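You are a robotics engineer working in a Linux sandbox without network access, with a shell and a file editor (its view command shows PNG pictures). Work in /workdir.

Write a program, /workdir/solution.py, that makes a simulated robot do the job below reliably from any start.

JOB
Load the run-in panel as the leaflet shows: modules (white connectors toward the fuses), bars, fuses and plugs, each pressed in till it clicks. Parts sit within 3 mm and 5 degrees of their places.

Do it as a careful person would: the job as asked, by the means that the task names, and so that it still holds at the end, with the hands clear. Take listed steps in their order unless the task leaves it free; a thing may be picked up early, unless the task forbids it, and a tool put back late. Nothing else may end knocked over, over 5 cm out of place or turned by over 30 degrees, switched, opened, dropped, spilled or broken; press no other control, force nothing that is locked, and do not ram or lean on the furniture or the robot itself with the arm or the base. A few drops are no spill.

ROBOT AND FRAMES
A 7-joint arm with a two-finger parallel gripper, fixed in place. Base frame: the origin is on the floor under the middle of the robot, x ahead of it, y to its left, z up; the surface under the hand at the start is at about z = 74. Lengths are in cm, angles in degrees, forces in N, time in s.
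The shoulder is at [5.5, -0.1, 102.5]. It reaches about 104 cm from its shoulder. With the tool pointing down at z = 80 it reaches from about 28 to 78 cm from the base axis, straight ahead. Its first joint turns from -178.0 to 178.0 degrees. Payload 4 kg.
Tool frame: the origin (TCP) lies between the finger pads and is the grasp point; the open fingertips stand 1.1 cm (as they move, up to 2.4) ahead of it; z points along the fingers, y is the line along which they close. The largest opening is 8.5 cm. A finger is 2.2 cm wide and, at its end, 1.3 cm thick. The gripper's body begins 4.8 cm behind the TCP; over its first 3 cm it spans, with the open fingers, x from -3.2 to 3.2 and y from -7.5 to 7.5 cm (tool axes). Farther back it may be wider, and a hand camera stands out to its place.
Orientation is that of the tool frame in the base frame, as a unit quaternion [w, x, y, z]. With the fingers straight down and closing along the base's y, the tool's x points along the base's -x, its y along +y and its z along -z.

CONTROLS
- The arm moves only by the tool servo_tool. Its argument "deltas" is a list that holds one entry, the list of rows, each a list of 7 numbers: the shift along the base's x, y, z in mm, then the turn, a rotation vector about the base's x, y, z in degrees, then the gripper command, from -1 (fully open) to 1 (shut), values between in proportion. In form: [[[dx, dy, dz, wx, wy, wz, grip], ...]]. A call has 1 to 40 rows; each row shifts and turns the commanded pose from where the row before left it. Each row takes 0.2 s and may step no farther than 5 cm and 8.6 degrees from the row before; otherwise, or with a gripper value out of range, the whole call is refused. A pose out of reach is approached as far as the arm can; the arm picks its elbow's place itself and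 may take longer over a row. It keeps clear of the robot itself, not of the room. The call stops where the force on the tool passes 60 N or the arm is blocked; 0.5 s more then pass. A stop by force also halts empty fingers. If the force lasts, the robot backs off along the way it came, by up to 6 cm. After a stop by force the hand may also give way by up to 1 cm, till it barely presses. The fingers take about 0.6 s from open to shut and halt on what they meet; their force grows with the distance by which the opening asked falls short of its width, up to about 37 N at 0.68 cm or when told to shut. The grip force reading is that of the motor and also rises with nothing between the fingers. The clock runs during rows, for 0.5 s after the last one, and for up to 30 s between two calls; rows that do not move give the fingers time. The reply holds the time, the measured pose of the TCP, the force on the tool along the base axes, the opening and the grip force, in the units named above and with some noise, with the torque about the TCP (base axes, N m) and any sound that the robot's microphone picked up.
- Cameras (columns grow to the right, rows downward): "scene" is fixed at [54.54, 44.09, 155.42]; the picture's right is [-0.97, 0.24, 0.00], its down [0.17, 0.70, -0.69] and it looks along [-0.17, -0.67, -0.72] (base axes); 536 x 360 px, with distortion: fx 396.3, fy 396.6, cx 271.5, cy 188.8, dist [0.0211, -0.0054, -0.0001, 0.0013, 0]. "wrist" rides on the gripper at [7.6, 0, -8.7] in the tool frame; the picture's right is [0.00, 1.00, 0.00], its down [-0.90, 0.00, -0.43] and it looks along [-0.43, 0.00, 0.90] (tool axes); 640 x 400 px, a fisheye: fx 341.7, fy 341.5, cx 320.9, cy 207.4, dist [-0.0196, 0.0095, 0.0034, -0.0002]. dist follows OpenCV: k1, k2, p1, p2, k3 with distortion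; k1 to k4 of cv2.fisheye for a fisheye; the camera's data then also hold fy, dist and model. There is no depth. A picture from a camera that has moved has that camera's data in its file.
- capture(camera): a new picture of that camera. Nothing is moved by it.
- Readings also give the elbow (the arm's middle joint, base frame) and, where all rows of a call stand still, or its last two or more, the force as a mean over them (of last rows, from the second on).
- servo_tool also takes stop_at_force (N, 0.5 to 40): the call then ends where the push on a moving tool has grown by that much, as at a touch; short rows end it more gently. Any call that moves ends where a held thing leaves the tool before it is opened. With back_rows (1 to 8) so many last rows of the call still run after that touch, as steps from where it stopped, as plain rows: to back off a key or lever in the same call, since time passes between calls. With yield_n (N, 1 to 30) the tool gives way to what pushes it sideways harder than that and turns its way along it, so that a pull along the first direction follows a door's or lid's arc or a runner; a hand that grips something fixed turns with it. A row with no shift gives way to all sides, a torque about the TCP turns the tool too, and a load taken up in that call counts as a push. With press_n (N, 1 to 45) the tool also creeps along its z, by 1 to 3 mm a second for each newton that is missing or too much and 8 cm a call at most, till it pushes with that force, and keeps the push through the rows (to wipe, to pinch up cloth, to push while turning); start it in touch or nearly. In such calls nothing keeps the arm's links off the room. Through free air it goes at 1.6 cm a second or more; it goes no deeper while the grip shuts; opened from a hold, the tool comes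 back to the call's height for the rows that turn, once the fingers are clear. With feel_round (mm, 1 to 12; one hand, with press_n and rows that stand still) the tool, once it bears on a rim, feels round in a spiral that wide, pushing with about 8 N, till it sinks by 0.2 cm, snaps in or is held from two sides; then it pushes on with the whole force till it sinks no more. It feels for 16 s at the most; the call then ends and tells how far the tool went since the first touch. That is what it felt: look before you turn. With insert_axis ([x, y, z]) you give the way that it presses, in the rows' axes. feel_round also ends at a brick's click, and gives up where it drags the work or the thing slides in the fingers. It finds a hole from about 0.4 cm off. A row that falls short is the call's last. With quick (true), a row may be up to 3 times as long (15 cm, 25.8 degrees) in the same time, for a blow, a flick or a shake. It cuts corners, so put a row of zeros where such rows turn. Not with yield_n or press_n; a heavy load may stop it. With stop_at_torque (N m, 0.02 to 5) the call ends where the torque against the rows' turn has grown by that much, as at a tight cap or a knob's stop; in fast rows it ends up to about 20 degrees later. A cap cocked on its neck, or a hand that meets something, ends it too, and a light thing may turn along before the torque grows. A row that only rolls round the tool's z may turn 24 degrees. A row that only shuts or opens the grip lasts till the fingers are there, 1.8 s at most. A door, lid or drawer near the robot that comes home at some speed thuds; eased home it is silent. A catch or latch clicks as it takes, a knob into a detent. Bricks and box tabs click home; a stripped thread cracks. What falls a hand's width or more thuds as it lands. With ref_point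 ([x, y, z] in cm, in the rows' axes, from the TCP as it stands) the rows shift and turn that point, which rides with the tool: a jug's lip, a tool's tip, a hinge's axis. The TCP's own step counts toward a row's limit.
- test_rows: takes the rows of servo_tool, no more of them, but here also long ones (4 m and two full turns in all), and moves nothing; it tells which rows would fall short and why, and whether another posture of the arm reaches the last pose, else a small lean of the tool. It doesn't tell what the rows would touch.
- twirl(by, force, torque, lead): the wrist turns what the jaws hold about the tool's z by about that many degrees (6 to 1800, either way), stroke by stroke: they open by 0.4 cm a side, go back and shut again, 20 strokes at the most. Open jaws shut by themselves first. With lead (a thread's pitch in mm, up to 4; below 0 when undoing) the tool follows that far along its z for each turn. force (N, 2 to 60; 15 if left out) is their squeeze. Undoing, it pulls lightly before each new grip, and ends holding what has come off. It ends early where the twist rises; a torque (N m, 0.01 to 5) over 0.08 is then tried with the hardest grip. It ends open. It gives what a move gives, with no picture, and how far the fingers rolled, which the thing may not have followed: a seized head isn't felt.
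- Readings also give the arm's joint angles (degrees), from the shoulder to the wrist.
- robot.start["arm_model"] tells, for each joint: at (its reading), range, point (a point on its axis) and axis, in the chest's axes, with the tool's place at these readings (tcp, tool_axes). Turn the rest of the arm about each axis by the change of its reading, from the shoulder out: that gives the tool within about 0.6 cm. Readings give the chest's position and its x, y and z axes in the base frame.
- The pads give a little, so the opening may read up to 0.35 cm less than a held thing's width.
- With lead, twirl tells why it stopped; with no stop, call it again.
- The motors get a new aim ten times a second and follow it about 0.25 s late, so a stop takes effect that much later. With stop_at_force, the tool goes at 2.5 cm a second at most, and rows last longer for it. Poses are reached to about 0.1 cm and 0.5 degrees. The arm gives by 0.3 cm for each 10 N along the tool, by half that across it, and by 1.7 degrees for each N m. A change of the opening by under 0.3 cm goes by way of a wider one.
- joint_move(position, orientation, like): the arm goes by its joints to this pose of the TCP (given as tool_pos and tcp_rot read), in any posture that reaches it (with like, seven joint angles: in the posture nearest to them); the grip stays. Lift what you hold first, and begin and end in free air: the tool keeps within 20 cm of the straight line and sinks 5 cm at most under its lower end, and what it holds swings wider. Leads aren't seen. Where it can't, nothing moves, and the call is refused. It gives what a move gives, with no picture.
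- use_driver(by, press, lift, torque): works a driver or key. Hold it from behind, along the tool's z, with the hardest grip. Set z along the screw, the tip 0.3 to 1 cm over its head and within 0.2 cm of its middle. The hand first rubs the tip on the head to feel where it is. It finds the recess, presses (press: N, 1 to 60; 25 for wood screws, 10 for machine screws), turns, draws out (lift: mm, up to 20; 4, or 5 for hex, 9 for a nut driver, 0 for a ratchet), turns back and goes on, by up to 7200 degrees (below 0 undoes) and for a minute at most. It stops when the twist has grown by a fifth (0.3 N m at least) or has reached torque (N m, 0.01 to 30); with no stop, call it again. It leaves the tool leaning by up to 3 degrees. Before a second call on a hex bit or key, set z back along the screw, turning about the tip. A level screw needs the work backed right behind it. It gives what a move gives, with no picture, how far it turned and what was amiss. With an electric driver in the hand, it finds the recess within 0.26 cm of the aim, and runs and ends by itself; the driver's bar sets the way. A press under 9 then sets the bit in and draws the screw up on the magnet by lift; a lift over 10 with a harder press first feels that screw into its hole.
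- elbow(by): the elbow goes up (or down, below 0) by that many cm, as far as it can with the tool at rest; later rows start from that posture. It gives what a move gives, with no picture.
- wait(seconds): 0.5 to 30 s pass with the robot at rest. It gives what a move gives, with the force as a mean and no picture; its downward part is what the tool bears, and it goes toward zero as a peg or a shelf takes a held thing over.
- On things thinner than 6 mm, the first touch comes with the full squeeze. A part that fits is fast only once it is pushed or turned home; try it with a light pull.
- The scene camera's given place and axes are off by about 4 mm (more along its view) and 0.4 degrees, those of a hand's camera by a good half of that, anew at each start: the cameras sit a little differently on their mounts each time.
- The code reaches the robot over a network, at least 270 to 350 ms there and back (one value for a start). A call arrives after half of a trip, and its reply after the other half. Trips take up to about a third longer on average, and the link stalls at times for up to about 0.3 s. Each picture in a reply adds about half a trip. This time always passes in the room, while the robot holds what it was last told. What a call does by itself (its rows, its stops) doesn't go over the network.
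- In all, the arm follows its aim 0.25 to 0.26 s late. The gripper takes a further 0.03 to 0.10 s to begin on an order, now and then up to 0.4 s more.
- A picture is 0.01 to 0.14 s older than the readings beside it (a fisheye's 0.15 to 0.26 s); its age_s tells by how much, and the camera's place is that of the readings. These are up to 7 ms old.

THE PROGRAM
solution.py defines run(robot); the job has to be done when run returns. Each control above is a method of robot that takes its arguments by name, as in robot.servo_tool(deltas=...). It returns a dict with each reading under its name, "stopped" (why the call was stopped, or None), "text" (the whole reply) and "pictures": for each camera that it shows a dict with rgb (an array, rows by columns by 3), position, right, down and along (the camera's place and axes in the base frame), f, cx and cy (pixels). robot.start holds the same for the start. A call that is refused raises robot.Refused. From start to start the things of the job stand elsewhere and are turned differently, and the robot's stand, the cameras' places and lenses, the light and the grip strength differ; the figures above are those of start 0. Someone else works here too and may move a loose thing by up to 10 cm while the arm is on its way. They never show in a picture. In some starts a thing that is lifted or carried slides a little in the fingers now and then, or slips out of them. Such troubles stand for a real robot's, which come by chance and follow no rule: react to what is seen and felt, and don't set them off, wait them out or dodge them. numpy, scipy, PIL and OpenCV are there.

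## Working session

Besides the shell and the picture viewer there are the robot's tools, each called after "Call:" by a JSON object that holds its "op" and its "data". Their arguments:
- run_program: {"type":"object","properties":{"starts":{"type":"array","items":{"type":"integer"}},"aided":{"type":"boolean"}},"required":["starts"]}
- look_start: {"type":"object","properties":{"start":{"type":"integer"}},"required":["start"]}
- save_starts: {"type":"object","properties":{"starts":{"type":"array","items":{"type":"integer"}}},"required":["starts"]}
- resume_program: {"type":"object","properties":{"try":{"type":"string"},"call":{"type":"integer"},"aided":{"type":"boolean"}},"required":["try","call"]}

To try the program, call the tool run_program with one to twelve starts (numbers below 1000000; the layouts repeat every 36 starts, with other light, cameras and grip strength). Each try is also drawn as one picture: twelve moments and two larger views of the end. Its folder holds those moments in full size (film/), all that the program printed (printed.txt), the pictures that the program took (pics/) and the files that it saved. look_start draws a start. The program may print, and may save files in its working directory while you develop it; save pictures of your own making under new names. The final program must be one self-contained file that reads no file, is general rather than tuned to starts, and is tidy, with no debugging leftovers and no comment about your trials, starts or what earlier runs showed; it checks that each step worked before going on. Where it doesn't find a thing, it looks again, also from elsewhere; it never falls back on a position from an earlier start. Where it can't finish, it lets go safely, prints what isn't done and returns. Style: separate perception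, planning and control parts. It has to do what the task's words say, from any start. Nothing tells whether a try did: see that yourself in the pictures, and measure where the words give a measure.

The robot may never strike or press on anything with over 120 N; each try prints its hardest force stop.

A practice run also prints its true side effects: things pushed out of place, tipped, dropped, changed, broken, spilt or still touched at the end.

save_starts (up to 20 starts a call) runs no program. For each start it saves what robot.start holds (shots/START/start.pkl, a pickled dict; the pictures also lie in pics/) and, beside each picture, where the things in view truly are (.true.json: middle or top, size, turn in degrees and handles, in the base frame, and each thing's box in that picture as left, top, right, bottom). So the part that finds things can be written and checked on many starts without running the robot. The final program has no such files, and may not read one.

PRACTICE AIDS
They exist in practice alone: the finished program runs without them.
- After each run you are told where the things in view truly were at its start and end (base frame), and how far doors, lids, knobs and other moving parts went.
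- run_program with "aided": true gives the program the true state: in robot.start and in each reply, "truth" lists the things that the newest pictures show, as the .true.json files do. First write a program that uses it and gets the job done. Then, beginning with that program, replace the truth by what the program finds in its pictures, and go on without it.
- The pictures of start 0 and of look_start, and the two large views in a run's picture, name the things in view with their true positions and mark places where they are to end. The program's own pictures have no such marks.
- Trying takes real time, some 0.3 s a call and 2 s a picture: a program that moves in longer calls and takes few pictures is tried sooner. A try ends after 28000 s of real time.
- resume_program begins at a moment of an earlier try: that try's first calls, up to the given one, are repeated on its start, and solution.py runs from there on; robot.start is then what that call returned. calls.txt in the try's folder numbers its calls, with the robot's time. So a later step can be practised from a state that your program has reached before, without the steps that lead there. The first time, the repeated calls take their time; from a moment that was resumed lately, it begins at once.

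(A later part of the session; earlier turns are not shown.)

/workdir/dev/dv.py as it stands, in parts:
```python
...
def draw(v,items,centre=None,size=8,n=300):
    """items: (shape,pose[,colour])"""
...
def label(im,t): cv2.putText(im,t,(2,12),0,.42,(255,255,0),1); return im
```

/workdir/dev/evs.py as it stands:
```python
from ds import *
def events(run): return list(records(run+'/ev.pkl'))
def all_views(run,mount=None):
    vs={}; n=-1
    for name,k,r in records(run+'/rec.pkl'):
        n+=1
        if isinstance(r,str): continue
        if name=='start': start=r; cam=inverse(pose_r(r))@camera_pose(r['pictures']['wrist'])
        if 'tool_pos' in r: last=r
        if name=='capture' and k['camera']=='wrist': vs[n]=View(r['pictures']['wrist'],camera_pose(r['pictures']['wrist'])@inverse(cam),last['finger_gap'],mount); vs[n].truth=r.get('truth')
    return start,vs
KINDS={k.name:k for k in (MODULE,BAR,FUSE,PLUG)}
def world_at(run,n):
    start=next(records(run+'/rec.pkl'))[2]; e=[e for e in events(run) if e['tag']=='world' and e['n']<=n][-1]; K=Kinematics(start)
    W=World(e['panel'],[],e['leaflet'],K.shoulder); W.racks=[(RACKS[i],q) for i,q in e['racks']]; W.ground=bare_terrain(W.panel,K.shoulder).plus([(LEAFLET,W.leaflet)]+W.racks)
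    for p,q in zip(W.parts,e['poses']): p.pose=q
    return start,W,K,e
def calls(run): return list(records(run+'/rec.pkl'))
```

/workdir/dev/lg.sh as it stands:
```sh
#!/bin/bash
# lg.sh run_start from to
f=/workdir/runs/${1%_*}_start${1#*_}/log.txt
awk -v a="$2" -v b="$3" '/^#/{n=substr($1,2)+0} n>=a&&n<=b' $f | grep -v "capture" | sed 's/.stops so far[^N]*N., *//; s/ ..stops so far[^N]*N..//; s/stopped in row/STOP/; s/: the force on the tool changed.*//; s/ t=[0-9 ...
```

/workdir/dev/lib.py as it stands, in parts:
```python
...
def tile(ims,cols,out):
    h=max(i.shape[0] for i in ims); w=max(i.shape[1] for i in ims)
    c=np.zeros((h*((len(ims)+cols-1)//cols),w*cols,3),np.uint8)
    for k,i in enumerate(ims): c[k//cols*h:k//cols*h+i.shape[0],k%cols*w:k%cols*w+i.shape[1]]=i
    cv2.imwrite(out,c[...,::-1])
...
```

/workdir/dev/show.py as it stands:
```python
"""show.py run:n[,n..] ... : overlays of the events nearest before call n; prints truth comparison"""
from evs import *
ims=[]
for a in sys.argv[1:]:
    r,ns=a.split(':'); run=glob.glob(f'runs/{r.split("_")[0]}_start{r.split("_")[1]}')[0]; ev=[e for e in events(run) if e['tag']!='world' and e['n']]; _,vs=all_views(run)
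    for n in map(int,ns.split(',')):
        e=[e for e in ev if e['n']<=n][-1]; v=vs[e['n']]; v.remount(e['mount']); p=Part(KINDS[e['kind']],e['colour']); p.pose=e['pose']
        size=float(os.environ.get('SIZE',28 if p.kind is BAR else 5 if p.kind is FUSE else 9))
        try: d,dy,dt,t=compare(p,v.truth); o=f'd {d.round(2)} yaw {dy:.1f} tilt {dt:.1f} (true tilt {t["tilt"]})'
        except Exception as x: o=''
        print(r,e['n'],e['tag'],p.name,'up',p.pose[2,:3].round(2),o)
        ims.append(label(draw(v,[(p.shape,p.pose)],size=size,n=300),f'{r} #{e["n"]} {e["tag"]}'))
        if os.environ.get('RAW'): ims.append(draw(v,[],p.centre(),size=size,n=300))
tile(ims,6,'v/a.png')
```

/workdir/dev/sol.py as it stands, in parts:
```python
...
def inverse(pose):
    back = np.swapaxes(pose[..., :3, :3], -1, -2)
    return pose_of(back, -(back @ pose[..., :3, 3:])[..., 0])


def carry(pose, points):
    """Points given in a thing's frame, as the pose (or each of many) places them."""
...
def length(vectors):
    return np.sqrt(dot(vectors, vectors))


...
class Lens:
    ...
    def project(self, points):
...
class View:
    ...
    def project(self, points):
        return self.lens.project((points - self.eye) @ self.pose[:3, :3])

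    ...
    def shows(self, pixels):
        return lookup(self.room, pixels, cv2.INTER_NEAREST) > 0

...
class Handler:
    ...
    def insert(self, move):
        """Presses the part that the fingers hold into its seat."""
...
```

Call:
{"op": "run_program", "data": {"starts": [7,11,53,28,29,30,1,27,35], "aided": true}}

```text
start 7: the program ran to its end; ended at 1364 s after 573 calls; force stops 0; side effects: none; picture: runs/014_start7/film.png
truly, at the start (base frame, cm): plug-in module middle [76.8, -30.7, 74.8], turned 29.0 degrees; plug-in module middle [78.4, -38.2, 74.8], turned 140.0 degrees; plug-in module middle [57.1, -36.9, 75.4], turned -67.0 degrees; plug-in module middle [49.4, -10.6, 74.8], turned 132.0 degrees; plug-in module middle [53.0, -17.5, 75.3], turned 126.0 degrees; plug-in module middle [73.5, 1.7, 74.8], turned 32.0 degrees; plug-in module middle [63.9, -24.2, 75.2], turned -136.0 degrees; plug-in module middle [42.9, -12.9, 74.8], turned -84.0 degrees; plug-in module middle [85.8, -15.7, 74.8], turned -100.0 degrees; hold-down bar middle [16.5, -40.5, 75.0], turned -109.0 degrees; hold-down bar middle [41.5, -55.7, 75.0], turned 48.0 degrees; hold-down bar middle [13.7, -75.2, 75.0], turned -61.0 degrees; fuse middle [60.8, -41.1, 74.3], turned 106.0 degrees; fuse middle [31.9, -47.0, 74.8], turned 78.0 degrees; fuse middle [-2.6, -54.0, 74.3], turned 159.0 degrees; supply link middle [31.1, -53.8, 75.5], turned -28.0 degrees
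truly, at the end (base frame, cm): plug-in module middle [45.8, -30.6, 76.5], turned -135.0 degrees; plug-in module middle [41.4, -34.9, 76.5], turned -135.0 degrees; plug-in module middle [54.9, -30.8, 76.5], turned -135.0 degrees; plug-in module middle [45.5, -21.5, 76.5], turned -135.0 degrees; plug-in module middle [36.8, -30.3, 76.5], turned -135.0 degrees; plug-in module middle [50.5, -35.2, 76.5], turned -135.0 degrees; plug-in module middle [46.1, -39.6, 76.5], turned -135.0 degrees; plug-in module middle [50.2, -26.2, 76.5], turned -135.0 degrees; plug-in module middle [41.1, -25.9, 76.5], turned -135.0 degrees; hold-down bar middle [45.8, -30.6, 78.4], turned -135.0 degrees; hold-down bar middle [50.5, -35.2, 78.4], turned -135.0 degrees; hold-down bar middle [41.1, -25.9, 78.4], turned -135.0 degrees; fuse middle [40.5, -45.2, 76.5], turned 45.0 degrees; fuse middle [35.8, -40.5, 76.5], turned 45.0 degrees; fuse middle [31.2, -35.9, 76.5], turned 45.0 degrees; supply link middle [35.5, -45.8, 77.1], turned -135.0 degrees
The panel is loaded.

start 11: the program ran to its end; ended at 1728 s after 598 calls; force stops 0; side effects: none; picture: runs/014_start11/film.png
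truly, at the start (base frame, cm): plug-in module middle [68.7, -14.1, 74.8], turned -34.0 degrees; plug-in module middle [42.3, -5.5, 74.8], turned 118.0 degrees; plug-in module middle [55.9, -14.9, 75.2], turned -65.0 degrees; plug-in module middle [74.7, 4.9, 74.8], turned -69.0 degrees; plug-in module middle [78.4, -6.1, 74.8], turned 8.0 degrees; plug-in module middle [45.6, 1.1, 74.8], turned -90.0 degrees; plug-in module middle [56.5, 11.9, 74.8], turned -115.0 degrees; plug-in module middle [64.4, -19.8, 74.8], turned 83.0 degrees; plug-in module middle [49.9, -12.6, 75.1], turned 49.0 degrees; hold-down bar middle [5.7, -40.6, 75.0], turned -135.0 degrees; hold-down bar middle [6.2, -47.7, 76.2], turned 44.0 degrees; hold-down bar middle [10.2, -71.3, 75.0], turned 147.0 degrees; fuse middle [33.3, -53.3, 74.3], turned -51.0 degrees; fuse middle [13.0, -27.7, 74.3], turned -133.0 degrees; fuse middle [40.2, -43.0, 74.3], turned -90.0 degrees; supply link middle [25.3, -59.3, 75.5], turned 121.0 degrees
truly, at the end (base frame, cm): plug-in module middle [47.8, -23.8, 76.5], turned -135.0 degrees; plug-in module middle [38.7, -23.5, 76.5], turned -135.0 degrees; plug-in module middle [34.4, -27.9, 76.5], turned -135.0 degrees; plug-in module middle [38.5, -14.4, 76.5], turned -135.0 degrees; plug-in module middle [43.4, -28.1, 76.5], turned -135.0 degrees; plug-in module middle [47.8, -9.3, 75.0], turned -128.0 degrees; plug-in module middle [56.5, 11.9, 74.8], turned -115.0 degrees; plug-in module middle [64.4, -19.8, 74.8], turned 85.0 degrees; plug-in module middle [50.3, -12.8, 75.1], turned 57.0 degrees; hold-down bar middle [5.7, -40.6, 75.0], turned -135.0 degrees; hold-down bar middle [6.2, -47.7, 76.2], turned 44.0 degrees; hold-down bar middle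 [10.2, -71.3, 75.0], turned 147.0 degrees; fuse middle [33.3, -53.3, 74.3], turned -51.0 degrees; fuse middle [13.0, -27.7, 74.3], turned -133.0 degrees; fuse middle [40.2, -43.0, 74.3], turned -90.0 degrees; supply link middle [25.3, -59.3, 75.5], turned 121.0 degrees
blue module: it slipped out of the fingers; trying again
blue module: it slipped out of the fingers; trying again
Stopped: blue module: it couldn't be taken
Not done: blue module, red module, red module, red module, bar, bar, bar, pink fuse, orange fuse, purple fuse, white plug, yellow plug

start 53: the program ran to its end; ended at 1162 s after 514 calls; force stops 0; side effects: none; picture: runs/014_start53/film.png
truly, at the start (base frame, cm): plug-in module middle [41.1, 47.2, 74.8], turned -162.0 degrees; plug-in module middle [28.7, 20.3, 74.8], turned -106.0 degrees; plug-in module middle [56.2, 37.7, 75.2], turned -92.0 degrees; plug-in module middle [29.7, 36.7, 74.8], turned 121.0 degrees; plug-in module middle [31.1, 29.0, 74.8], turned -62.0 degrees; plug-in module middle [61.5, 3.5, 74.8], turned -107.0 degrees; plug-in module middle [57.0, 47.2, 74.8], turned -130.0 degrees; plug-in module middle [31.7, 6.5, 75.4], turned 173.0 degrees; plug-in module middle [60.6, 17.2, 74.8], turned -178.0 degrees; hold-down bar middle [34.0, -43.0, 76.2], turned -86.0 degrees; hold-down bar middle [50.5, -32.3, 75.0], turned 90.0 degrees; hold-down bar middle [43.1, -39.4, 76.2], turned -86.0 degrees; fuse middle [33.3, -25.2, 74.3], turned 12.0 degrees; fuse middle [37.0, -41.5, 74.7], turned -171.0 degrees; fuse middle [45.4, -21.2, 74.6], turned 0.0 degrees; supply link middle [62.2, -16.1, 75.5], turned 21.0 degrees
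truly, at the end (base frame, cm): plug-in module middle [50.6, 7.0, 76.5], turned -90.0 degrees; plug-in module middle [44.0, -5.4, 76.5], turned -90.0 degrees; plug-in module middle [44.0, 0.8, 76.5], turned -90.0 degrees; plug-in module middle [37.4, -5.4, 76.5], turned -90.0 degrees; plug-in module middle [50.6, 0.8, 76.5], turned -90.0 degrees; plug-in module middle [37.4, 7.0, 76.5], turned -90.0 degrees; plug-in module middle [44.0, 7.0, 76.5], turned -90.0 degrees; plug-in module middle [37.4, 0.8, 76.5], turned -90.0 degrees; plug-in module middle [50.6, -5.4, 76.5], turned -90.0 degrees; hold-down bar middle [44.0, 0.8, 78.4], turned 90.0 degrees; hold-down bar middle [50.6, 0.8, 78.4], turned -90.0 degrees; hold-down bar middle [37.4, 0.8, 78.4], turned 90.0 degrees; fuse middle [50.6, -13.3, 76.4], turned 90.0 degrees; fuse middle [44.0, -13.3, 76.5], turned 90.0 degrees; fuse middle [37.4, -13.3, 76.5], turned -90.0 degrees; supply link middle [47.6, -17.3, 77.0], turned 90.0 degrees
red module: the fingers didn't close on it as they should; trying again
The panel is loaded.

start 28: the program ran to its end; ended at 1088 s after 475 calls; force stops 0; side effects: none; picture: runs/014_start28/film.png
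truly, at the start (base frame, cm): plug-in module middle [50.7, -3.0, 74.8], turned 49.0 degrees; plug-in module middle [58.0, -34.0, 74.8], turned -130.0 degrees; plug-in module middle [76.2, -14.5, 74.8], turned 17.0 degrees; plug-in module middle [67.9, 5.0, 74.8], turned 162.0 degrees; plug-in module middle [63.5, -30.3, 74.8], turned 134.0 degrees; plug-in module middle [53.0, -40.1, 74.8], turned -84.0 degrees; plug-in module middle [58.7, 10.4, 74.8], turned -33.0 degrees; plug-in module middle [31.7, -13.1, 74.8], turned -141.0 degrees; plug-in module middle [44.8, -48.3, 74.8], turned 65.0 degrees; hold-down bar middle [16.4, -32.5, 75.0], turned 60.0 degrees; hold-down bar middle [4.9, -63.4, 76.0], turned -139.0 degrees; hold-down bar middle [7.7, -81.4, 75.0], turned -158.0 degrees; fuse middle [34.3, -55.0, 74.3], turned -98.0 degrees; fuse middle [39.8, -57.8, 74.3], turned 138.0 degrees; fuse middle [40.2, -64.7, 74.3], turned 102.0 degrees; supply link middle [2.4, -48.1, 75.5], turned -165.0 degrees
truly, at the end (base frame, cm): plug-in module middle [38.7, -30.6, 76.5], turned -135.0 degrees; plug-in module middle [34.4, -34.9, 76.5], turned -135.0 degrees; plug-in module middle [47.8, -30.8, 76.5], turned -135.0 degrees; plug-in module middle [38.5, -21.5, 76.5], turned -135.0 degrees; plug-in module middle [29.7, -30.3, 76.5], turned -135.0 degrees; plug-in module middle [43.4, -35.2, 76.5], turned -135.0 degrees; plug-in module middle [43.1, -26.2, 76.5], turned -135.0 degrees; plug-in module middle [34.1, -25.9, 76.5], turned -135.0 degrees; plug-in module middle [39.0, -39.6, 76.5], turned -135.0 degrees; hold-down bar middle [38.7, -30.6, 78.4], turned -135.0 degrees; hold-down bar middle [43.4, -35.2, 78.4], turned 45.0 degrees; hold-down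 bar middle [34.1, -25.9, 78.4], turned 45.0 degrees; fuse middle [33.5, -45.2, 76.4], turned 45.0 degrees; fuse middle [28.7, -40.5, 76.4], turned 45.0 degrees; fuse middle [24.1, -35.9, 76.5], turned 45.0 degrees; supply link middle [28.5, -45.9, 77.0], turned -135.0 degrees
The panel is loaded.

start 29: the program ran to its end; ended at 1213 s after 515 calls; force stops 0; side effects: none; picture: runs/014_start29/film.png
truly, at the start (base frame, cm): plug-in module middle [74.0, -1.3, 74.8], turned -21.0 degrees; plug-in module middle [58.4, -36.1, 74.8], turned 34.0 degrees; plug-in module middle [59.6, -27.8, 74.8], turned -57.0 degrees; plug-in module middle [43.2, -3.4, 74.8], turned 142.0 degrees; plug-in module middle [37.9, -13.8, 75.4], turned 147.0 degrees; plug-in module middle [50.1, -21.5, 75.5], turned 47.0 degrees; plug-in module middle [51.3, 0.5, 74.8], turned -164.0 degrees; plug-in module middle [71.0, -20.1, 74.8], turned -48.0 degrees; plug-in module middle [78.2, -13.3, 74.8], turned -117.0 degrees; hold-down bar middle [2.1, -47.6, 75.7], turned 72.0 degrees; hold-down bar middle [9.3, -54.7, 76.2], turned -136.0 degrees; hold-down bar middle [12.6, -58.2, 76.2], turned -136.0 degrees; fuse middle [27.9, -71.9, 74.3], turned -161.0 degrees; fuse middle [7.9, -77.3, 74.3], turned 123.0 degrees; fuse middle [41.6, -51.3, 74.3], turned -130.0 degrees; supply link middle [15.1, -32.5, 75.5], turned 173.0 degrees
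truly, at the end (base frame, cm): plug-in module middle [34.4, -34.9, 76.5], turned -135.0 degrees; plug-in module middle [38.7, -30.6, 76.5], turned -135.0 degrees; plug-in module middle [47.8, -30.8, 76.5], turned -135.0 degrees; plug-in module middle [43.4, -35.2, 76.5], turned -135.0 degrees; plug-in module middle [29.7, -30.3, 76.5], turned -135.0 degrees; plug-in module middle [38.5, -21.5, 76.5], turned -135.0 degrees; plug-in module middle [39.0, -39.6, 76.5], turned -135.0 degrees; plug-in module middle [43.1, -26.2, 76.5], turned -135.0 degrees; plug-in module middle [34.1, -25.9, 76.5], turned -135.0 degrees; hold-down bar middle [34.1, -25.9, 78.4], turned 45.0 degrees; hold-down bar middle [43.4, -35.2, 78.4], turned -135.0 degrees; hold-down bar middle [38.7, -30.6, 78.4], turned -135.0 degrees; fuse middle [33.4, -45.2, 76.4], turned 45.0 degrees; fuse middle [28.8, -40.5, 76.5], turned 45.0 degrees; fuse middle [24.1, -35.9, 76.5], turned 45.0 degrees; supply link middle [28.5, -45.9, 77.0], turned 45.0 degrees
The panel is loaded.

start 30: the program ran to its end; ended at 1555 s after 663 calls; force stops 0; side effects: none; picture: runs/014_start30/film.png
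truly, at the start (base frame, cm): plug-in module middle [76.5, -25.7, 74.8], turned -119.0 degrees; plug-in module middle [59.7, -1.4, 75.7], turned 48.0 degrees; plug-in module middle [42.3, -5.7, 74.8], turned 165.0 degrees; plug-in module middle [50.2, 3.1, 74.8], turned 56.0 degrees; plug-in module middle [64.1, -32.6, 74.8], turned -38.0 degrees; plug-in module middle [77.2, -8.5, 75.3], turned -21.0 degrees; plug-in module middle [58.0, -36.4, 74.8], turned 166.0 degrees; plug-in module middle [67.2, 3.6, 75.3], turned 140.0 degrees; plug-in module middle [69.5, 12.1, 74.8], turned 162.0 degrees; hold-down bar middle [8.7, -54.1, 76.1], turned -156.0 degrees; hold-down bar middle [15.6, -31.9, 75.0], turned -152.0 degrees; hold-down bar middle [13.4, -70.1, 76.0], turned -151.0 degrees; fuse middle [45.7, -40.0, 74.8], turned 107.0 degrees; fuse middle [52.1, -48.3, 74.3], turned -138.0 degrees; fuse middle [-3.3, -49.7, 74.3], turned -75.0 degrees; supply link middle [33.3, -60.6, 75.5], turned -92.0 degrees
truly, at the end (base frame, cm): plug-in module middle [37.9, -31.4, 76.5], turned -135.0 degrees; plug-in module middle [51.3, -27.3, 76.5], turned -135.0 degrees; plug-in module middle [42.3, -27.0, 76.5], turned -135.0 degrees; plug-in module middle [47.0, -31.7, 76.5], turned -135.0 degrees; plug-in module middle [42.0, -18.0, 76.5], turned -135.0 degrees; plug-in module middle [33.2, -26.7, 76.5], turned -135.0 degrees; plug-in module middle [46.7, -22.6, 76.5], turned -135.0 degrees; plug-in module middle [37.6, -22.3, 76.5], turned -135.0 degrees; plug-in module middle [42.6, -36.1, 76.5], turned -135.0 degrees; hold-down bar middle [47.0, -31.7, 78.4], turned -135.0 degrees; hold-down bar middle [42.3, -27.0, 78.4], turned -135.0 degrees; hold-down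 bar middle [37.6, -22.3, 78.4], turned -135.0 degrees; fuse middle [37.0, -41.7, 76.5], turned 45.0 degrees; fuse middle [32.3, -37.0, 76.5], turned 45.0 degrees; fuse middle [27.7, -32.3, 76.5], turned 45.0 degrees; supply link middle [32.1, -42.4, 77.0], turned -135.0 degrees
green module: it slipped out of the fingers; trying again
green module: it slipped out of the fingers; trying again
blue module: it slipped out of the fingers; trying again
purple fuse: it isn't held as it should be; trying again
white plug: it slipped out of the fingers; trying again
The panel is loaded.

start 1: the program ran to its end; ended at 1628 s after 661 calls; force stops 0; side effects: none; picture: runs/014_start1/film.png
truly, at the start (base frame, cm): plug-in module middle [61.7, 9.6, 75.3], turned 26.0 degrees; plug-in module middle [57.6, 21.3, 74.8], turned 93.0 degrees; plug-in module middle [62.8, 50.5, 74.8], turned -42.0 degrees; plug-in module middle [52.1, 52.4, 74.8], turned 27.0 degrees; plug-in module middle [73.6, 25.7, 74.8], turned -95.0 degrees; plug-in module middle [61.1, -1.5, 75.4], turned 47.0 degrees; plug-in module middle [47.2, 22.8, 74.8], turned 177.0 degrees; plug-in module middle [39.8, 21.1, 75.2], turned 150.0 degrees; plug-in module middle [65.7, 25.7, 74.8], turned 23.0 degrees; hold-down bar middle [35.2, -29.3, 75.0], turned 103.0 degrees; hold-down bar middle [47.0, -32.5, 76.2], turned -90.0 degrees; hold-down bar middle [67.1, -45.1, 75.0], turned -3.0 degrees; fuse middle [55.0, -40.1, 74.3], turned 151.0 degrees; fuse middle [66.9, -21.8, 74.3], turned -118.0 degrees; fuse middle [78.9, -38.4, 74.3], turned -66.0 degrees; supply link middle [41.2, -45.3, 75.5], turned 177.0 degrees
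truly, at the end (base frame, cm): plug-in module middle [49.0, -0.4, 76.5], turned -90.0 degrees; plug-in module middle [49.0, 5.8, 76.5], turned -90.0 degrees; plug-in module middle [55.6, 12.0, 76.5], turned -90.0 degrees; plug-in module middle [55.6, 5.8, 76.5], turned -90.0 degrees; plug-in module middle [42.4, -0.4, 76.5], turned -90.0 degrees; plug-in module middle [42.4, 12.0, 76.5], turned -90.0 degrees; plug-in module middle [42.4, 5.8, 76.5], turned -90.0 degrees; plug-in module middle [49.0, 12.0, 76.5], turned -90.0 degrees; plug-in module middle [55.6, -0.4, 76.5], turned -90.0 degrees; hold-down bar middle [49.0, 5.8, 78.4], turned -90.0 degrees; hold-down bar middle [55.6, 5.8, 78.4], turned -90.0 degrees; hold-down bar middle [42.4, 5.8, 78.4], turned -90.0 degrees; fuse middle [55.6, -8.3, 76.5], turned 90.0 degrees; fuse middle [49.1, -8.3, 76.5], turned 90.0 degrees; fuse middle [42.5, -8.3, 76.5], turned 90.0 degrees; supply link middle [52.6, -12.3, 77.0], turned -90.0 degrees
red module: it slipped out of the fingers; trying again
pink fuse: the fingers didn't close on it as they should; trying again
The panel is loaded.

start 27: the program ran to its end; ended at 318 s after 117 calls; force stops 0; side effects: none; picture: runs/014_start27/film.png
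truly, at the start (base frame, cm): plug-in module middle [58.6, -4.9, 74.8], turned 18.0 degrees; plug-in module middle [53.0, 39.5, 74.8], turned 49.0 degrees; plug-in module middle [27.8, 27.2, 74.8], turned -75.0 degrees; plug-in module middle [31.8, 45.1, 74.8], turned -61.0 degrees; plug-in module middle [22.8, 14.7, 74.8], turned -104.0 degrees; plug-in module middle [51.7, -7.0, 75.3], turned 44.0 degrees; plug-in module middle [61.9, 36.1, 74.8], turned -120.0 degrees; plug-in module middle [59.4, 19.9, 74.8], turned 25.0 degrees; plug-in module middle [57.3, 6.7, 74.8], turned 16.0 degrees; hold-down bar middle [28.9, -40.0, 76.2], turned -91.0 degrees; hold-down bar middle [26.4, -14.8, 74.7], turned 90.0 degrees; hold-down bar middle [61.8, -30.9, 75.4], turned 165.0 degrees; fuse middle [38.9, -28.4, 74.3], turned 26.0 degrees; fuse middle [46.5, -33.7, 74.3], turned -75.0 degrees; fuse middle [42.8, -24.0, 74.3], turned -180.0 degrees; supply link middle [53.6, -45.2, 75.5], turned -164.0 degrees
truly, at the end (base frame, cm): plug-in module middle [39.0, -5.4, 76.5], turned -90.0 degrees; plug-in module middle [45.6, 7.0, 76.5], turned -90.0 degrees; plug-in module middle [27.8, 27.2, 74.8], turned -75.0 degrees; plug-in module middle [31.8, 45.1, 74.8], turned -61.0 degrees; plug-in module middle [22.8, 14.7, 74.8], turned -104.0 degrees; plug-in module middle [51.7, -7.0, 75.3], turned 44.0 degrees; plug-in module middle [61.9, 36.1, 74.8], turned -120.0 degrees; plug-in module middle [59.4, 19.9, 74.8], turned 25.0 degrees; plug-in module middle [57.3, 6.7, 74.8], turned 16.0 degrees; hold-down bar middle [28.9, -40.0, 76.2], turned -91.0 degrees; hold-down bar middle [26.4, -14.8, 74.7], turned 90.0 degrees; hold-down bar middle [61.8, -30.9, 75.4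], turned 165.0 degrees; fuse middle [38.9, -28.4, 74.3], turned 26.0 degrees; fuse middle [46.5, -33.7, 74.3], turned -75.0 degrees; fuse middle [42.8, -24.0, 74.3], turned -180.0 degrees; supply link middle [53.6, -45.2, 75.5], turned -164.0 degrees
Stopped: green module: it wasn't found
Not done: green module, blue module, blue module, blue module, red module, red module, red module, bar, bar, bar, pink fuse, orange fuse, purple fuse, white plug, yellow plug

start 35: the program ran to its end; ended at 1370 s after 567 calls; force stops 0; side effects: none; picture: runs/014_start35/film.png
truly, at the start (base frame, cm): plug-in module middle [32.6, 34.7, 75.6], turned -127.0 degrees; plug-in module middle [23.8, 27.1, 74.8], turned 168.0 degrees; plug-in module middle [61.9, 34.3, 74.8], turned -30.0 degrees; plug-in module middle [56.3, 21.2, 74.8], turned 40.0 degrees; plug-in module middle [29.5, 49.7, 74.8], turned -2.0 degrees; plug-in module middle [49.8, 28.2, 75.4], turned 4.0 degrees; plug-in module middle [44.5, 20.7, 75.3], turned 132.0 degrees; plug-in module middle [52.4, 8.0, 75.1], turned -124.0 degrees; plug-in module middle [26.9, 19.8, 75.2], turned 64.0 degrees; hold-down bar middle [35.1, -38.4, 76.2], turned -83.0 degrees; hold-down bar middle [58.0, -37.8, 75.0], turned -81.0 degrees; hold-down bar middle [44.2, -22.6, 75.8], turned 80.0 degrees; fuse middle [57.1, -15.7, 74.3], turned -160.0 degrees; fuse middle [22.9, -13.3, 74.3], turned -138.0 degrees; fuse middle [23.5, -5.1, 74.3], turned 138.0 degrees; supply link middle [49.4, -18.4, 75.6], turned -1.0 degrees
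truly, at the end (base frame, cm): plug-in module middle [39.0, -0.4, 76.5], turned -90.0 degrees; plug-in module middle [39.0, 5.8, 76.5], turned -90.0 degrees; plug-in module middle [45.6, 12.0, 76.5], turned -90.0 degrees; plug-in module middle [45.6, 5.8, 76.5], turned -90.0 degrees; plug-in module middle [32.4, 12.0, 76.5], turned -90.0 degrees; plug-in module middle [32.4, -0.4, 76.5], turned -90.0 degrees; plug-in module middle [45.6, -0.4, 76.5], turned -90.0 degrees; plug-in module middle [39.0, 12.0, 76.5], turned -90.0 degrees; plug-in module middle [32.4, 5.8, 76.5], turned -90.0 degrees; hold-down bar middle [32.4, 5.8, 78.4], turned 90.0 degrees; hold-down bar middle [45.6, 5.8, 78.4], turned -90.0 degrees; hold-down bar middle [39.0, 5.8, 78.4], turned -90.0 degrees; fuse middle [45.7, -8.3, 76.5], turned 90.0 degrees; fuse middle [39.1, -8.3, 76.5], turned 90.0 degrees; fuse middle [32.4, -8.3, 76.5], turned 90.0 degrees; supply link middle [42.6, -12.3, 77.0], turned -92.0 degrees
white plug: it doesn't sit in its place; trying again
The panel is loaded.
```

```bash
cd /workdir; cat > dev/ev.sh <<'E'
#!/bin/bash
# ev.sh run_start from to [width]: only the event lines, with the call number before them
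f=/workdir/runs/${1%_*}_start${1#*_}/log.txt
awk -v a="$2" -v b="$3" '/^#/{n=substr($1,2)+0; next} n>=a&&n<=b{print n, $0}' $f | sed 's/  */ /g' | cut -c1-${4:-150}
E
chmod +x dev/ev.sh; dev/ev.sh 014_27 0 200; echo; dev/ev.sh 014_11 130 330 140
```

```text
36 SEARCH 34s ['LOST green module', 'LOST bar']
36 PLAN green module at [-38.7 14. -0.6] -> seat [-6.2 6.6 0.5] cost 1.0 w 3.2 spare 0.65 lean [8, 0] 1.6s
38 CONFIRM green module True [ 0.07 0.04 -0.01] [-0. 0. -0.2] share 0.53 up [0.14 0. 0.99] 0.7s
38 PLAN green module at [-38.7 14. -0.6] -> seat [-6.2 6.6 0.5] cost 0.9 w 3.2 spare 0.65 lean [8, 0] 0.2s
52 INHAND green module share 0.40 d [0.04 0. 0. ] rot [ 0. 0.2 -0. ]
54 INSERTED green module [0.04 0.02 0.08] [-0.5 0.2 0.2] True 1
59 SITS green module True [ 0.11 0.01 -0.01] [-0.2 0. 0.1] share 0.52
59 PLAN green module at [ 5.7 19.6 -0.6] -> seat [6.2 0. 0.5] cost 1.1 w 3.2 spare 0.65 lean [8, 0] 0.3s
61 CONFIRM green module True [-0.05 -0.02 0.01] [ 0. -0.1 -0. ] share 0.42 up [0.14 0. 0.99] 1.2s
61 PLAN green module at [ 5.7 19.6 -0.6] -> seat [6.2 0. 0.5] cost 1.0 w 3.2 spare 0.65 lean [8, 0] 0.3s
73 INHAND green module share 0.33 d [0.11 0.03 0. ] rot [ 0. 1.2 -0. ]
75 INSERTED green module [ 0.09 -0. 0.12] [ 0.1 -0.6 -0.2] True 2
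80 SITS green module True [-0.03 -0. -0.03] [-0.3 -1.1 -0.6] share 0.41
96 SEARCH 29s ['LOST green module', 'LOST bar']
116 SEARCH 41s ['LOST green module']
116 PRINT Stopped: green module: it wasn't found
117 PRINT Not done: green module, blue module, blue module, blue module, red module, red module, red module, bar, bar, bar, pink fuse, orange fuse, pu
117 END cpu 132s mem 274MB real 647s

135 SEARCH 1s [('blue module', [-15.9, -3.5, -0.9])]
135 PLAN blue module at [-45.6 5.4 -0.6] -> seat [0. 6.6 0.6] cost 1.0 w 3.2 spare 0.65 lean [8, 0] 0.8s
137 CONFIRM blue module True [ 0.05 -0.04 -0.01] [ 0.2 -0. 1.1] share 0.57 up [ 0.14 -0. 0.99] 1.1s
137 PLAN blue module at [-45.5 5.4 -0.6] -> seat [0. 6.6 0.6] cost 0.9 w 3.2 spare 0.65 lean [8, 0] 0.4s
145 PRINT blue module: it slipped out of the fingers; trying again
152 SEARCH 2s [('blue module', [-17.0, 15.0, -0.3])]
152 PLAN blue module at [-40.4 15.8 -0.6] -> seat [0. 6.6 0.6] cost 1.0 w 3.2 spare 0.65 lean [8, 0] 0.6s
155 CONFIRM blue module True [-0.07 0.02 0.01] [0. 0. 0.1] share 0.58 up [0.14 0. 0.99] 1.1s
155 PLAN blue module at [-40.3 15.8 -0.6] -> seat [0. 6.6 0.6] cost 1.0 w 3.2 spare 0.65 lean [8, 0] 0.3s
170 INHAND blue module share 0.48 d [-0.01 0.01 0. ] rot [-0. 2.4 0. ]
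172 INSERTED blue module [ 0.02 -0.01 0.11] [-0. 0.5 -0.1] True 4
177 SITS blue module True [ 0.03 0.01 -0.02] [-0.2 1.4 -0. ] share 0.61
177 PLAN blue module at [-17. 15. -0.3] -> ASIDE [-28.3 -14.8 0.8] cost 3.7 w 4.6 spare 0.65 lean [40, 60] 25.2s
183 CONFIRM blue module True [-0.06 -0.01 -0.01] [ 0.7 0.7 -0.9] share 0.46 up [-0.01 -0.19 -0.98] 0.7s
183 PLAN blue module at [-17. 14.9 -0.3] -> ASIDE [-28.3 -14.8 1.5] cost 11.0 w 3.2 spare 0.28 lean [31, 60] 12.2s
183 PLAN blue module at [-17. 14.9 -0.3] -> ASIDE [-28.3 -14.8 1.5] cost 11.0 w 3.2 spare 0.28 lean [31, 60] 12.1s
188 CONFIRM blue module True [ 0.07 -0.02 -0.01] [-1.3 -0.4 0.9] share 0.54 up [-0.02 -0.17 -0.99] 0.9s
188 PLAN blue module at [-17. 15. -0.3] -> ASIDE [-28.3 -14.8 0.8] cost 3.4 w 4.6 spare 0.65 lean [40, 60] 20.3s
188 PLAN blue module at [-17. 15. -0.3] -> ASIDE [-28.3 -14.8 0.8] cost 3.4 w 4.6 spare 0.65 lean [40, 60] 23.8s
193 CONFIRM blue module True [-0.03 -0.08 0.02] [ 1. 0.9 -0.6] share 0.53 up [ 0. -0.19 -0.98] 0.8s
193 PLAN blue module at [-17.1 15. -0.3] -> ASIDE [-28.3 -14.8 1.5] cost 10.8 w 3.2 spare 0.28 lean [32, 60] 9.2s
193 PLAN blue module at [-17.1 15. -0.3] -> ASIDE [-28.3 -14.8 1.5] cost 10.8 w 3.2 spare 0.28 lean [32, 60] 11.5s
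198 CONFIRM blue module True [ 0.01 0.09 -0.02] [ 0.1 -0.4 0.3] share 0.53 up [-0.01 -0.19 -0.98] 0.9s
198 PLAN blue module at [-17. 15. -0.3] -> ASIDE [-28.3 -14.8 1.5] cost 10.7 w 3.2 spare 0.28 lean [31, 60] 10.6s
213 INHAND blue module share 0.48 d [-0.05 0.02 0. ] rot [-0. 0.6 0. ]
219 PLAN blue module at [-28. -14.5 0.9] -> ASIDE [-27.9 -14.5 -0.4] cost 4.1 w 3.2 spare 0.65 lean [52, 46] 10.4s
226 CONFIRM blue module True [-0.05 0.08 -0.05] [ 0.2 -0. 0. ] share 0.37 up [-1. -0. 0.] 0.6s
226 PLAN blue module at [-28.1 -14.5 0.9] -> ASIDE [-27.9 -14.5 -0.4] cost 3.8 w 3.2 spare 0.65 lean [52, 46] 7.4s
239 INHAND blue module share 0.49 d [ 0.07 -0.01 0. ] rot [-0. 3.5 0. ]
245 PLAN blue module at [-28. -14.5 -0.3] -> seat [-6.2 -6.6 0.5] cost 1.0 w 3.2 spare 0.65 lean [8, 0] 0.5s
248 CONFIRM blue module True [ 0.03 -0.02 -0.32] [-0. -0. 0.] share 0.59 up [ 0.14 -0. 0.99] 0.3s
248 PLAN blue module at [-28. -14.5 -0.6] -> seat [-6.2 -6.6 0.5] cost 0.9 w 3.2 spare 0.65 lean [8, 0] 0.2s
259 INHAND blue module share 0.38 d [-0.05 0.01 0. ] rot [ 0. -0.3 -0. ]
261 INSERTED blue module [ 0.04 -0.02 0.1 ] [-0.1 0. -0.1] True 5
266 SITS blue module True [ 0.11 0.02 -0. ] [-0.4 0.1 -0. ] share 0.53
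266 PLAN none blue module 1.7s
269 CONFIRM blue module True [0.93 0.29 0.51] [ 6.3 -1.5 -7.1] share 0.55 up [0.25 0.04 0.97] 0.6s
269 PLAN none blue module 1.4s
272 DRAG blue module top False cost 0.0 at [-15.2 -3.1 -0.3] by [1.8 1.8 0. ]
282 SEARCH 0s [('blue module', [-15.1, -3.1, -0.3])]
282 PLAN none blue module 1.5s
286 CONFIRM blue module True [ 0.03 0.02 -0.03] [-0.1 -1.5 0.4] share 0.61 up [ 0.3 -0.03 0.95] 0.6s
286 PLAN none blue module 1.6s
287 DRAG blue module top False cost 0.0 at [-15.1 -3.1 -0.3] by [1.8 1.8 0. ]
296 SEARCH 0s [('blue module', [-15.2, -3.1, -0.3])]
296 PLAN none blue module 1.9s
299 CONFIRM blue module True [ 0.02 -0.02 0.01] [0.2 1.9 0. ] share 0.58 up [ 0.25 -0.04 0.97] 0.6s
299 PLAN none blue module 1.7s
303 DRAG blue module top False cost 0.1 at [-15.1 -3.1 -0.3] by [1.8 1.8 0. ]
315 SEARCH 0s [('blue module', [-15.6, -3.1, -0.6])]
315 PLAN none blue module 1.3s
320 CONFIRM blue module True [-0.01 -0.02 -0.06] [-0.5 -0.4 -0.3] share 0.54 up [ 0.18 -0.02 0.98] 0.6s
320 PLAN none blue module 1.8s
321 DRAG blue module top False cost 1.3 at [-15.6 -3.1 -0.7] by [1.8 1.8 0. ]
```

```bash
cd /workdir; dev/lg.sh 014_11 272 279 170;  dev/ev.sh 014_11 330 700 140 | grep "DRAG\|SEARCH"; cat > /tmp/a.py <<'E'
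import sys; sys.path.insert(0,'/workdir/dev')
from evs import *
run='runs/014_start27'; st,W,K,e=world_at(run,100); M=[x for x in events(run) if x['tag']!='world'][0]['mount']; _,vs=all_views(run,M)
c=np.array([27.8,27.2,74.8]); print(carry(inverse(W.panel),c))
ims=[]
for k,v in vs.items():
    if v.shows(v.project(c[None]))[0] and length(v.eye-c)<50: ims.append(label(draw(v,[],c,size=12,n=200),f'#{k} d{length(v.eye-c):.0f}'))
tile(ims,8,'v/a.png')
E
OMP_NUM_THREADS=1 python3 /tmp/a.py; RAW=1 SIZE=14 OMP_NUM_THREADS=1 python3 - <<'E'
import shutil; shutil.copy('/workdir/v/a.png','/workdir/v/b.png')
E
RAW=1 SIZE=14 OMP_NUM_THREADS=1 python3 dev/show.py 014_11:135,269,320,420,500,590
```

```text
#272 joint  p=[44.64, -13.27, 83.01] F=[-0.5, 0.5, 1.1] gap=8.53 [-19, 31, 0, 111, 0, 38, -115] 
  DRAG blue module top False cost 0.0 at [-15.2  -3.1  -0.3] by [1.8 1.8 0. ]
#273 servo [0.0, 0.0, 0.0]  p=[44.65, -13.27, 83.05] F=[0.5, 0.2, -0.3] gap=0.0  [
#274 servo [0.0, 0.0, -35.0] {'f': 6} p=[44.69, -13.27, 79.51] F=[-0.4, 0.4, -0.1] gap=0.0  
#275 servo [0.0, 0.0, -15.0] {'f': 2.5} p=[44.67, -13.28, 78.12] F=[0.8, 0.1, 0.4] gap=0.0  ['STOP 13
#276 servo [0.0, 0.0, 50.0]  p=[44.63, -13.29, 83.15] F=[0.7, 0.0, 0.0] gap=0.0  
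#277 servo [0.0, 0.0, 0.0]  p=[44.63, -13.3, 83.17] F=[-0.3, 0.0, -0.6] gap=8.47  [
#278 joint  p=[44.64, -13.31, 85.69] F=[0.1, -1.5, 0.5] gap=8.47 [-19, 28, 0, 110, 0, 42, -115] 
#279 joint  p=[48.22, -0.95, 86.38] F=[-0.7, -0.6, -1.1] gap=8.47 [31, 46, 3, 100, 44, 70, -147] 
332 SEARCH 1s [('blue module', [-16.3, -3.1, -0.6])]
336 DRAG blue module top False cost 0.9 at [-16.3 -3.1 -0.7] by [-1.8 -1.8 0. ]
347 SEARCH 1s [('blue module', [-15.4, -3.1, -0.6])]
354 DRAG blue module top False cost 0.7 at [-15.3 -3.1 -0.7] by [-1.8 -1.8 0. ]
367 SEARCH 0s [('blue module', [-15.3, -3.0, -0.6])]
373 DRAG blue module top False cost 0.8 at [-15.3 -3.1 -0.7] by [-1.8 -1.8 0. ]
384 SEARCH 1s [('blue module', [-15.4, -3.1, -0.6])]
390 DRAG blue module top False cost 0.9 at [-15.3 -3. -0.7] by [-1.8 -1.8 0. ]
402 SEARCH 1s [('blue module', [-15.4, -3.0, -0.7])]
407 DRAG blue module top True cost 4.0 at [-15.4 -3. -0.7] by [-2.2 3.9 0. ]
426 SEARCH 2s [('blue module', [-16.0, -3.3, -0.6])]
431 DRAG blue module top True cost 4.0 at [-15.9 -3.3 -0.6] by [-3.2 3.2 0. ]
451 SEARCH 1s [('blue module', [-16.0, -3.4, -0.6])]
458 DRAG blue module top True cost 4.0 at [-16. -3.3 -0.6] by [-3.2 3.2 0. ]
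478 SEARCH 1s [('blue module', [-16.1, -3.4, -0.6])]
484 DRAG blue module top True cost 4.0 at [-16. -3.3 -0.6] by [-3.2 3.2 0. ]
500 SEARCH 2s [('blue module', [-16.1, -3.3, -0.6])]
508 DRAG blue module top True cost 4.0 at [-16.1 -3.4 -0.6] by [-3.2 3.2 0. ]
527 SEARCH 2s [('blue module', [-16.5, -3.4, -0.9])]
531 DRAG blue module top True cost 4.0 at [-16.1 -3.3 -0.6] by [-3.2 3.2 0. ]
550 SEARCH 1s [('blue module', [-16.1, -3.3, -0.6])]
553 DRAG blue module top True cost 4.0 at [-16.1 -3.4 -0.6] by [-3.2 3.2 0. ]
574 SEARCH 2s [('blue module', [-16.1, -3.4, -0.6])]
577 DRAG blue module top True cost 4.0 at [-16.1 -3.4 -0.6] by [-3.2 3.2 0. ]
597 SEARCH 1s [('blue module', [-16.4, -3.7, -0.2])]
[-26.361 -11.171  -0.62 ]
014_11 135 found blue module up [ 0.22 -0.09  0.97] d [ 0.36  0.83 -0.61] yaw 7.4 tilt -2.4 (true tilt 16)
014_11 269 confirm blue module up [0.25 0.04 0.97] d [0.11 0.03 0.05] yaw 0.1 tilt -1.6 (true tilt 16)
014_11 320 confirm blue module up [ 0.18 -0.02  0.98] d [ 0.05 -0.04 -0.07] yaw -0.4 tilt 2.3 (true tilt 8)
014_11 405 confirm blue module up [ 0.16 -0.03  0.99] d [ 0.11  0.05 -0.05] yaw -0.2 tilt 1.5 (true tilt 8)
014_11 500 found blue module up [ 0.14 -0.    0.99] d [ 0.13 -0.04  0.01] yaw -1.2 tilt 0.3 (true tilt 8)
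014_11 576 confirm blue module up [ 0.14 -0.    0.99] d [-0.02 -0.01  0.01] yaw -0.0 tilt 0.2 (true tilt 8)
```

View /workdir/v/b.png

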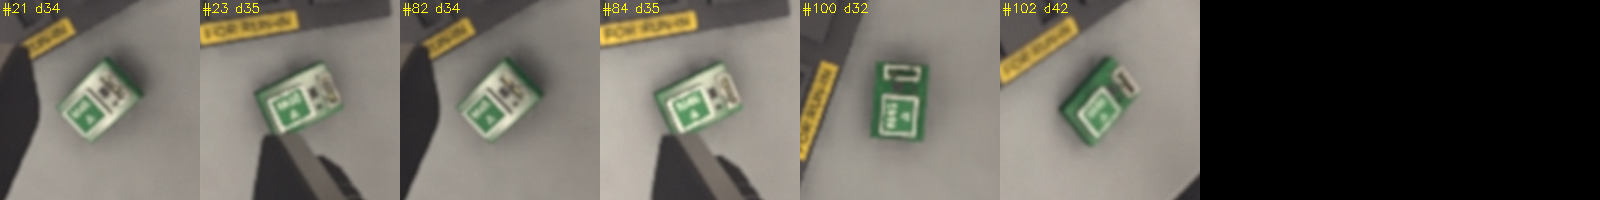

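View /workdir/v/a.png

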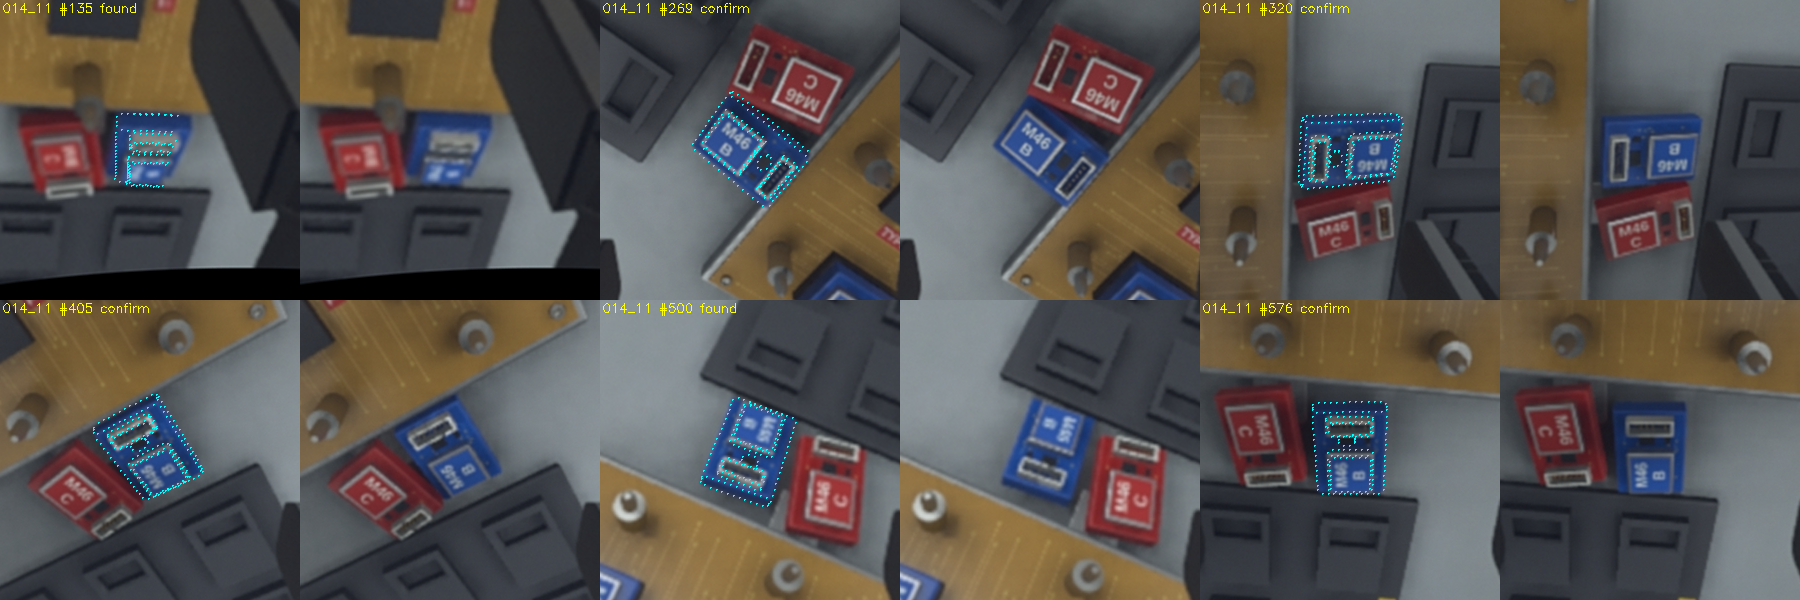

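```bash
cd /workdir; cat src/50_fixtures.py; ls dev/*.py | tr '\n' ' '
```

```text
# =============================================================================
# Perception: the panel, its labels, the racks and the leaflet
# =============================================================================

class Plan:
    """A grid of cells laid on a level plane: pictures as they would be from straight above."""

    def __init__(self, frame, xs, ys, cell):
        self.frame, self.cell = frame, cell
        flat = lattice(np.arange(*xs, cell), np.arange(*ys, cell))
        self.points = carry(frame, np.c_[flat, np.zeros(len(flat))]).reshape(len(np.arange(*xs, cell)), -1, 3)

    def mean(self, views, paint, hidden=None):
        """The views' evidence for a paint in each cell, near views counting for more; NaN where none shows it."""
        total, weights = np.zeros((2,) + self.points.shape[:2], np.float32)
        for view in views:
            distance = length(self.points - view.eye)
            cells = np.nonzero(distance < 2.2 * (view.eye[2] - self.points[..., 2]))
            pixels = view.project(self.points[cells])
            weight = view.shows(pixels) * (30 / distance[cells]) ** 4
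            if hidden is not None:
                weight *= ~hidden(view, self.points[cells])
            total[cells] += weight * view.evidence(paint, pixels)
            weights[cells] += weight
        return total / np.where(weights > 0, weights, np.nan)

    def peaks(self, scores, apart, least):
        """The cells with the highest scores, in order, each some way from those before it."""
        scores = np.nan_to_num(scores, nan=-1)
        while scores.max() > least:
            cell = np.unravel_index(scores.argmax(), scores.shape)
            yield cell
            scores[length((self.points - self.points[cell])[..., :2]) < apart] = -1

    def matches(self, values, pattern, radius, yaws, least):
        """Poses at which `pattern`, a function of a thing's own points, fits the values; the best first."""
        steps = np.arange(-int(radius / self.cell), int(radius / self.cell) + 1) * self.cell
        offsets = lattice(steps, steps, [0])
        values = np.nan_to_num(values)
        best, best_yaw = np.full(values.shape, -1.0), np.zeros(values.shape)
        for yaw in yaws:
            kernel = pattern(offsets @ turn(Z * yaw)).reshape(len(steps), -1).astype(np.float32)
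            score = cv2.filter2D(values, -1, kernel / np.abs(kernel).sum(), borderType=cv2.BORDER_CONSTANT)
            best_yaw[score > best] = yaw
            best = np.maximum(best, score)
        for cell in self.peaks(best, 2.5, least):
            yield pose_of(self.frame[:3, :3] @ turn(Z * best_yaw[cell]), self.points[cell])


def sharpest(views, point, count):
    """The few views that show a point best."""
    ring = point + 1.5 * turn(Z * np.arange(0, 360, 60)[:, None])[:, 0]
    merits = np.array([view.shows(view.project(ring)).mean() ** 2 * view.scale_at(point) for view in views])
    return [views[i] for i in np.argsort(-merits)[:count] if merits[i] > 0.3 * merits.max()]


def covers(boxes, points, margin=0.0):
    """Whether points lie over any of the boxes."""
    flat = points[..., None, :2]
    return ((flat > boxes[:, 0, :2] - margin) & (flat < boxes[:, 1, :2] + margin)).all(-1).any(-1)


def find_panel(views, plan, yaws):
    """The panel's rough pose by its tan board, or None."""
    board, sockets = PANEL.boxes[:1], PANEL.boxes[np.array(PANEL.paints) == "dark"]

    def pattern(points):
        return 2.0 * (covers(board, points) & ~covers(sockets, points)) - covers(board, points, 2.5)

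    return next(plan.matches(plan.mean(views, "tan"), pattern, 27, yaws, 0.35), None)


def find_racks(bench, views):
    """The dark racks that stand on the bench, as (shape, pose)."""
    plan = Plan(shifted(bench, 0.7 * Z), BENCH_X, (BENCH_Y[0], 35), 0.4)
    dark = plan.mean(views, "dark")
    dark[covers(PANEL.solids, carry(inverse(bench), plan.points))] = -1
    racks = []
    for shape in RACKS:
        def pattern(points):
            return 2.0 * covers(shape.boxes, points) - covers(shape.boxes, points, 1.2)

        for pose in itertools.islice(plan.matches(dark, pattern, shape.radius + 2, np.arange(-88, 90, 4), 0.15), 4):
            near = sharpest(views, pose[:3, 3], 3)
            pose = fit(shape, shifted(pose, -0.7 * Z), near, (1, 1, 0.001, 0.001, 0.001, 3), 1.0)
            if support(shape, pose, near) > 0.33:
                dark[covers(shape.boxes, carry(inverse(pose), plan.points), 0.4)] = -1
                racks.append((shape, pose))
                break
    return racks


def find_leaflet(bench, views):
    """The pose at which the outline of the sheet parts bright paper from what lies behind it."""
    half, height = LEAFLET.high[:2]
    across, up = spread(2 - half, half - 2, 2.5), spread(2, height - 2, 2)
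    rim = np.vstack([lattice(across, [0, height], [0]), lattice([-half, half], up, [0])])
    inward = -np.sign(rim - LEAFLET.centre) * (np.abs(rim - LEAFLET.centre) > [half - 1, height / 2 - 1, 1])
    best = np.array([[3.0, 28.0, 0.0]])
    for reach, step, band in (((14, 10, 14), (1, 1, 2), 0.8), ((1, 0.75, 1.5), (0.33, 0.25, 0.5), 0.45)):
        trials = (best[:, None] + lattice(*(spread(-r, r, s) for r, s in zip(reach, step)))).reshape(-1, 3)
        poses = bench @ pose_of(turn(Z * trials[:, 2:]) @ turn(X * LEAFLET_LEAN), trials * [1, 1, 0] + 0.4 * Z)
        score = 0
        for view in views:
            inside, outside = (view.project(carry(poses, rim + side * band * inward)) for side in (1, -1))
            contrast = (view.colours(inside) - view.colours(outside))[..., 0]
            score = score + (np.clip(contrast, -0.2, 0.2) * view.shows(inside) * view.shows(outside)).sum(1)
        best = trials[np.argsort(-score)[:12]]
    return poses[score.argmax()]


@dataclass(eq=False)
class Seat:
    """Where a part of some kind and colour is to end, and the box of its label in the panel's frame."""

    kind: Kind
    colour: str
    pose: np.ndarray
    label: np.ndarray = None


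def read_labels(panel, views):
    """The seats of all parts, each colour read off the label by its socket."""
    seats = [Seat(BAR, "metal", panel @ pose_of(None, (0, y, POST_SHOULDER))) for y in ROWS]
    for kind in (MODULE, FUSE, PLUG):
        colours = [colour for step_kind, step in STEPS if step_kind is kind for colour in step]
        sockets = [socket[1:] for socket in SOCKETS if socket[0] is kind]
        likeness = np.zeros((len(sockets), len(colours)))
        for row, (_, (x, y, half_x, half_y)) in enumerate(sockets):
            patch = Plan(panel, (x - 0.9 * half_x, x + 0.9 * half_x), (y - 0.6 * half_y, y + 0.7 * half_y), 0.1)
            for column, colour in enumerate(colours):
                likeness[row, column] = np.nan_to_num(patch.mean(views, colour), nan=-1).mean()
        for row, column in zip(*linear_sum_assignment(likeness, maximize=True)):
            (x, y, _, _, top), label = sockets[row]
            seats.append(Seat(kind, colours[column], panel @ pose_of(None, (x, y, top)), corners([decal("", *label, 0)[1:]])))
    return seats


dev/ds.py dev/dv.py dev/evs.py dev/hooks.py dev/lib.py dev/m_cal.py dev/m_more.py dev/m_more2.py dev/m_panel.py dev/m_parts.py dev/metro.py dev/mont.py dev/rec.py dev/replay.py dev/show.py dev/sol.py dev/t1.py dev/t10.py dev/t11.py dev/t12.py dev/t13.py dev/t14.py dev/t15.py dev/t16.py dev/t17.py dev/t18.py dev/t19.py dev/t2.py dev/t20.py dev/t21.py dev/t22.py dev/t23.py dev/t24.py dev/t25.py dev/t26.py dev/t27.py dev/t28.py dev/t29.py dev/t3.py dev/t30.py dev/t31.py dev/t32.py dev/t33.py dev/t34.py dev/t35.py dev/t36.py dev/t37.py dev/t38.py dev/t39.py dev/t4.py dev/t5.py dev/t6.py dev/t7.py dev/t8.py dev/t9.py dev/t_find.py dev/tight.py dev/x_jm.py dev/x_log.py dev/x_survey.py 
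```

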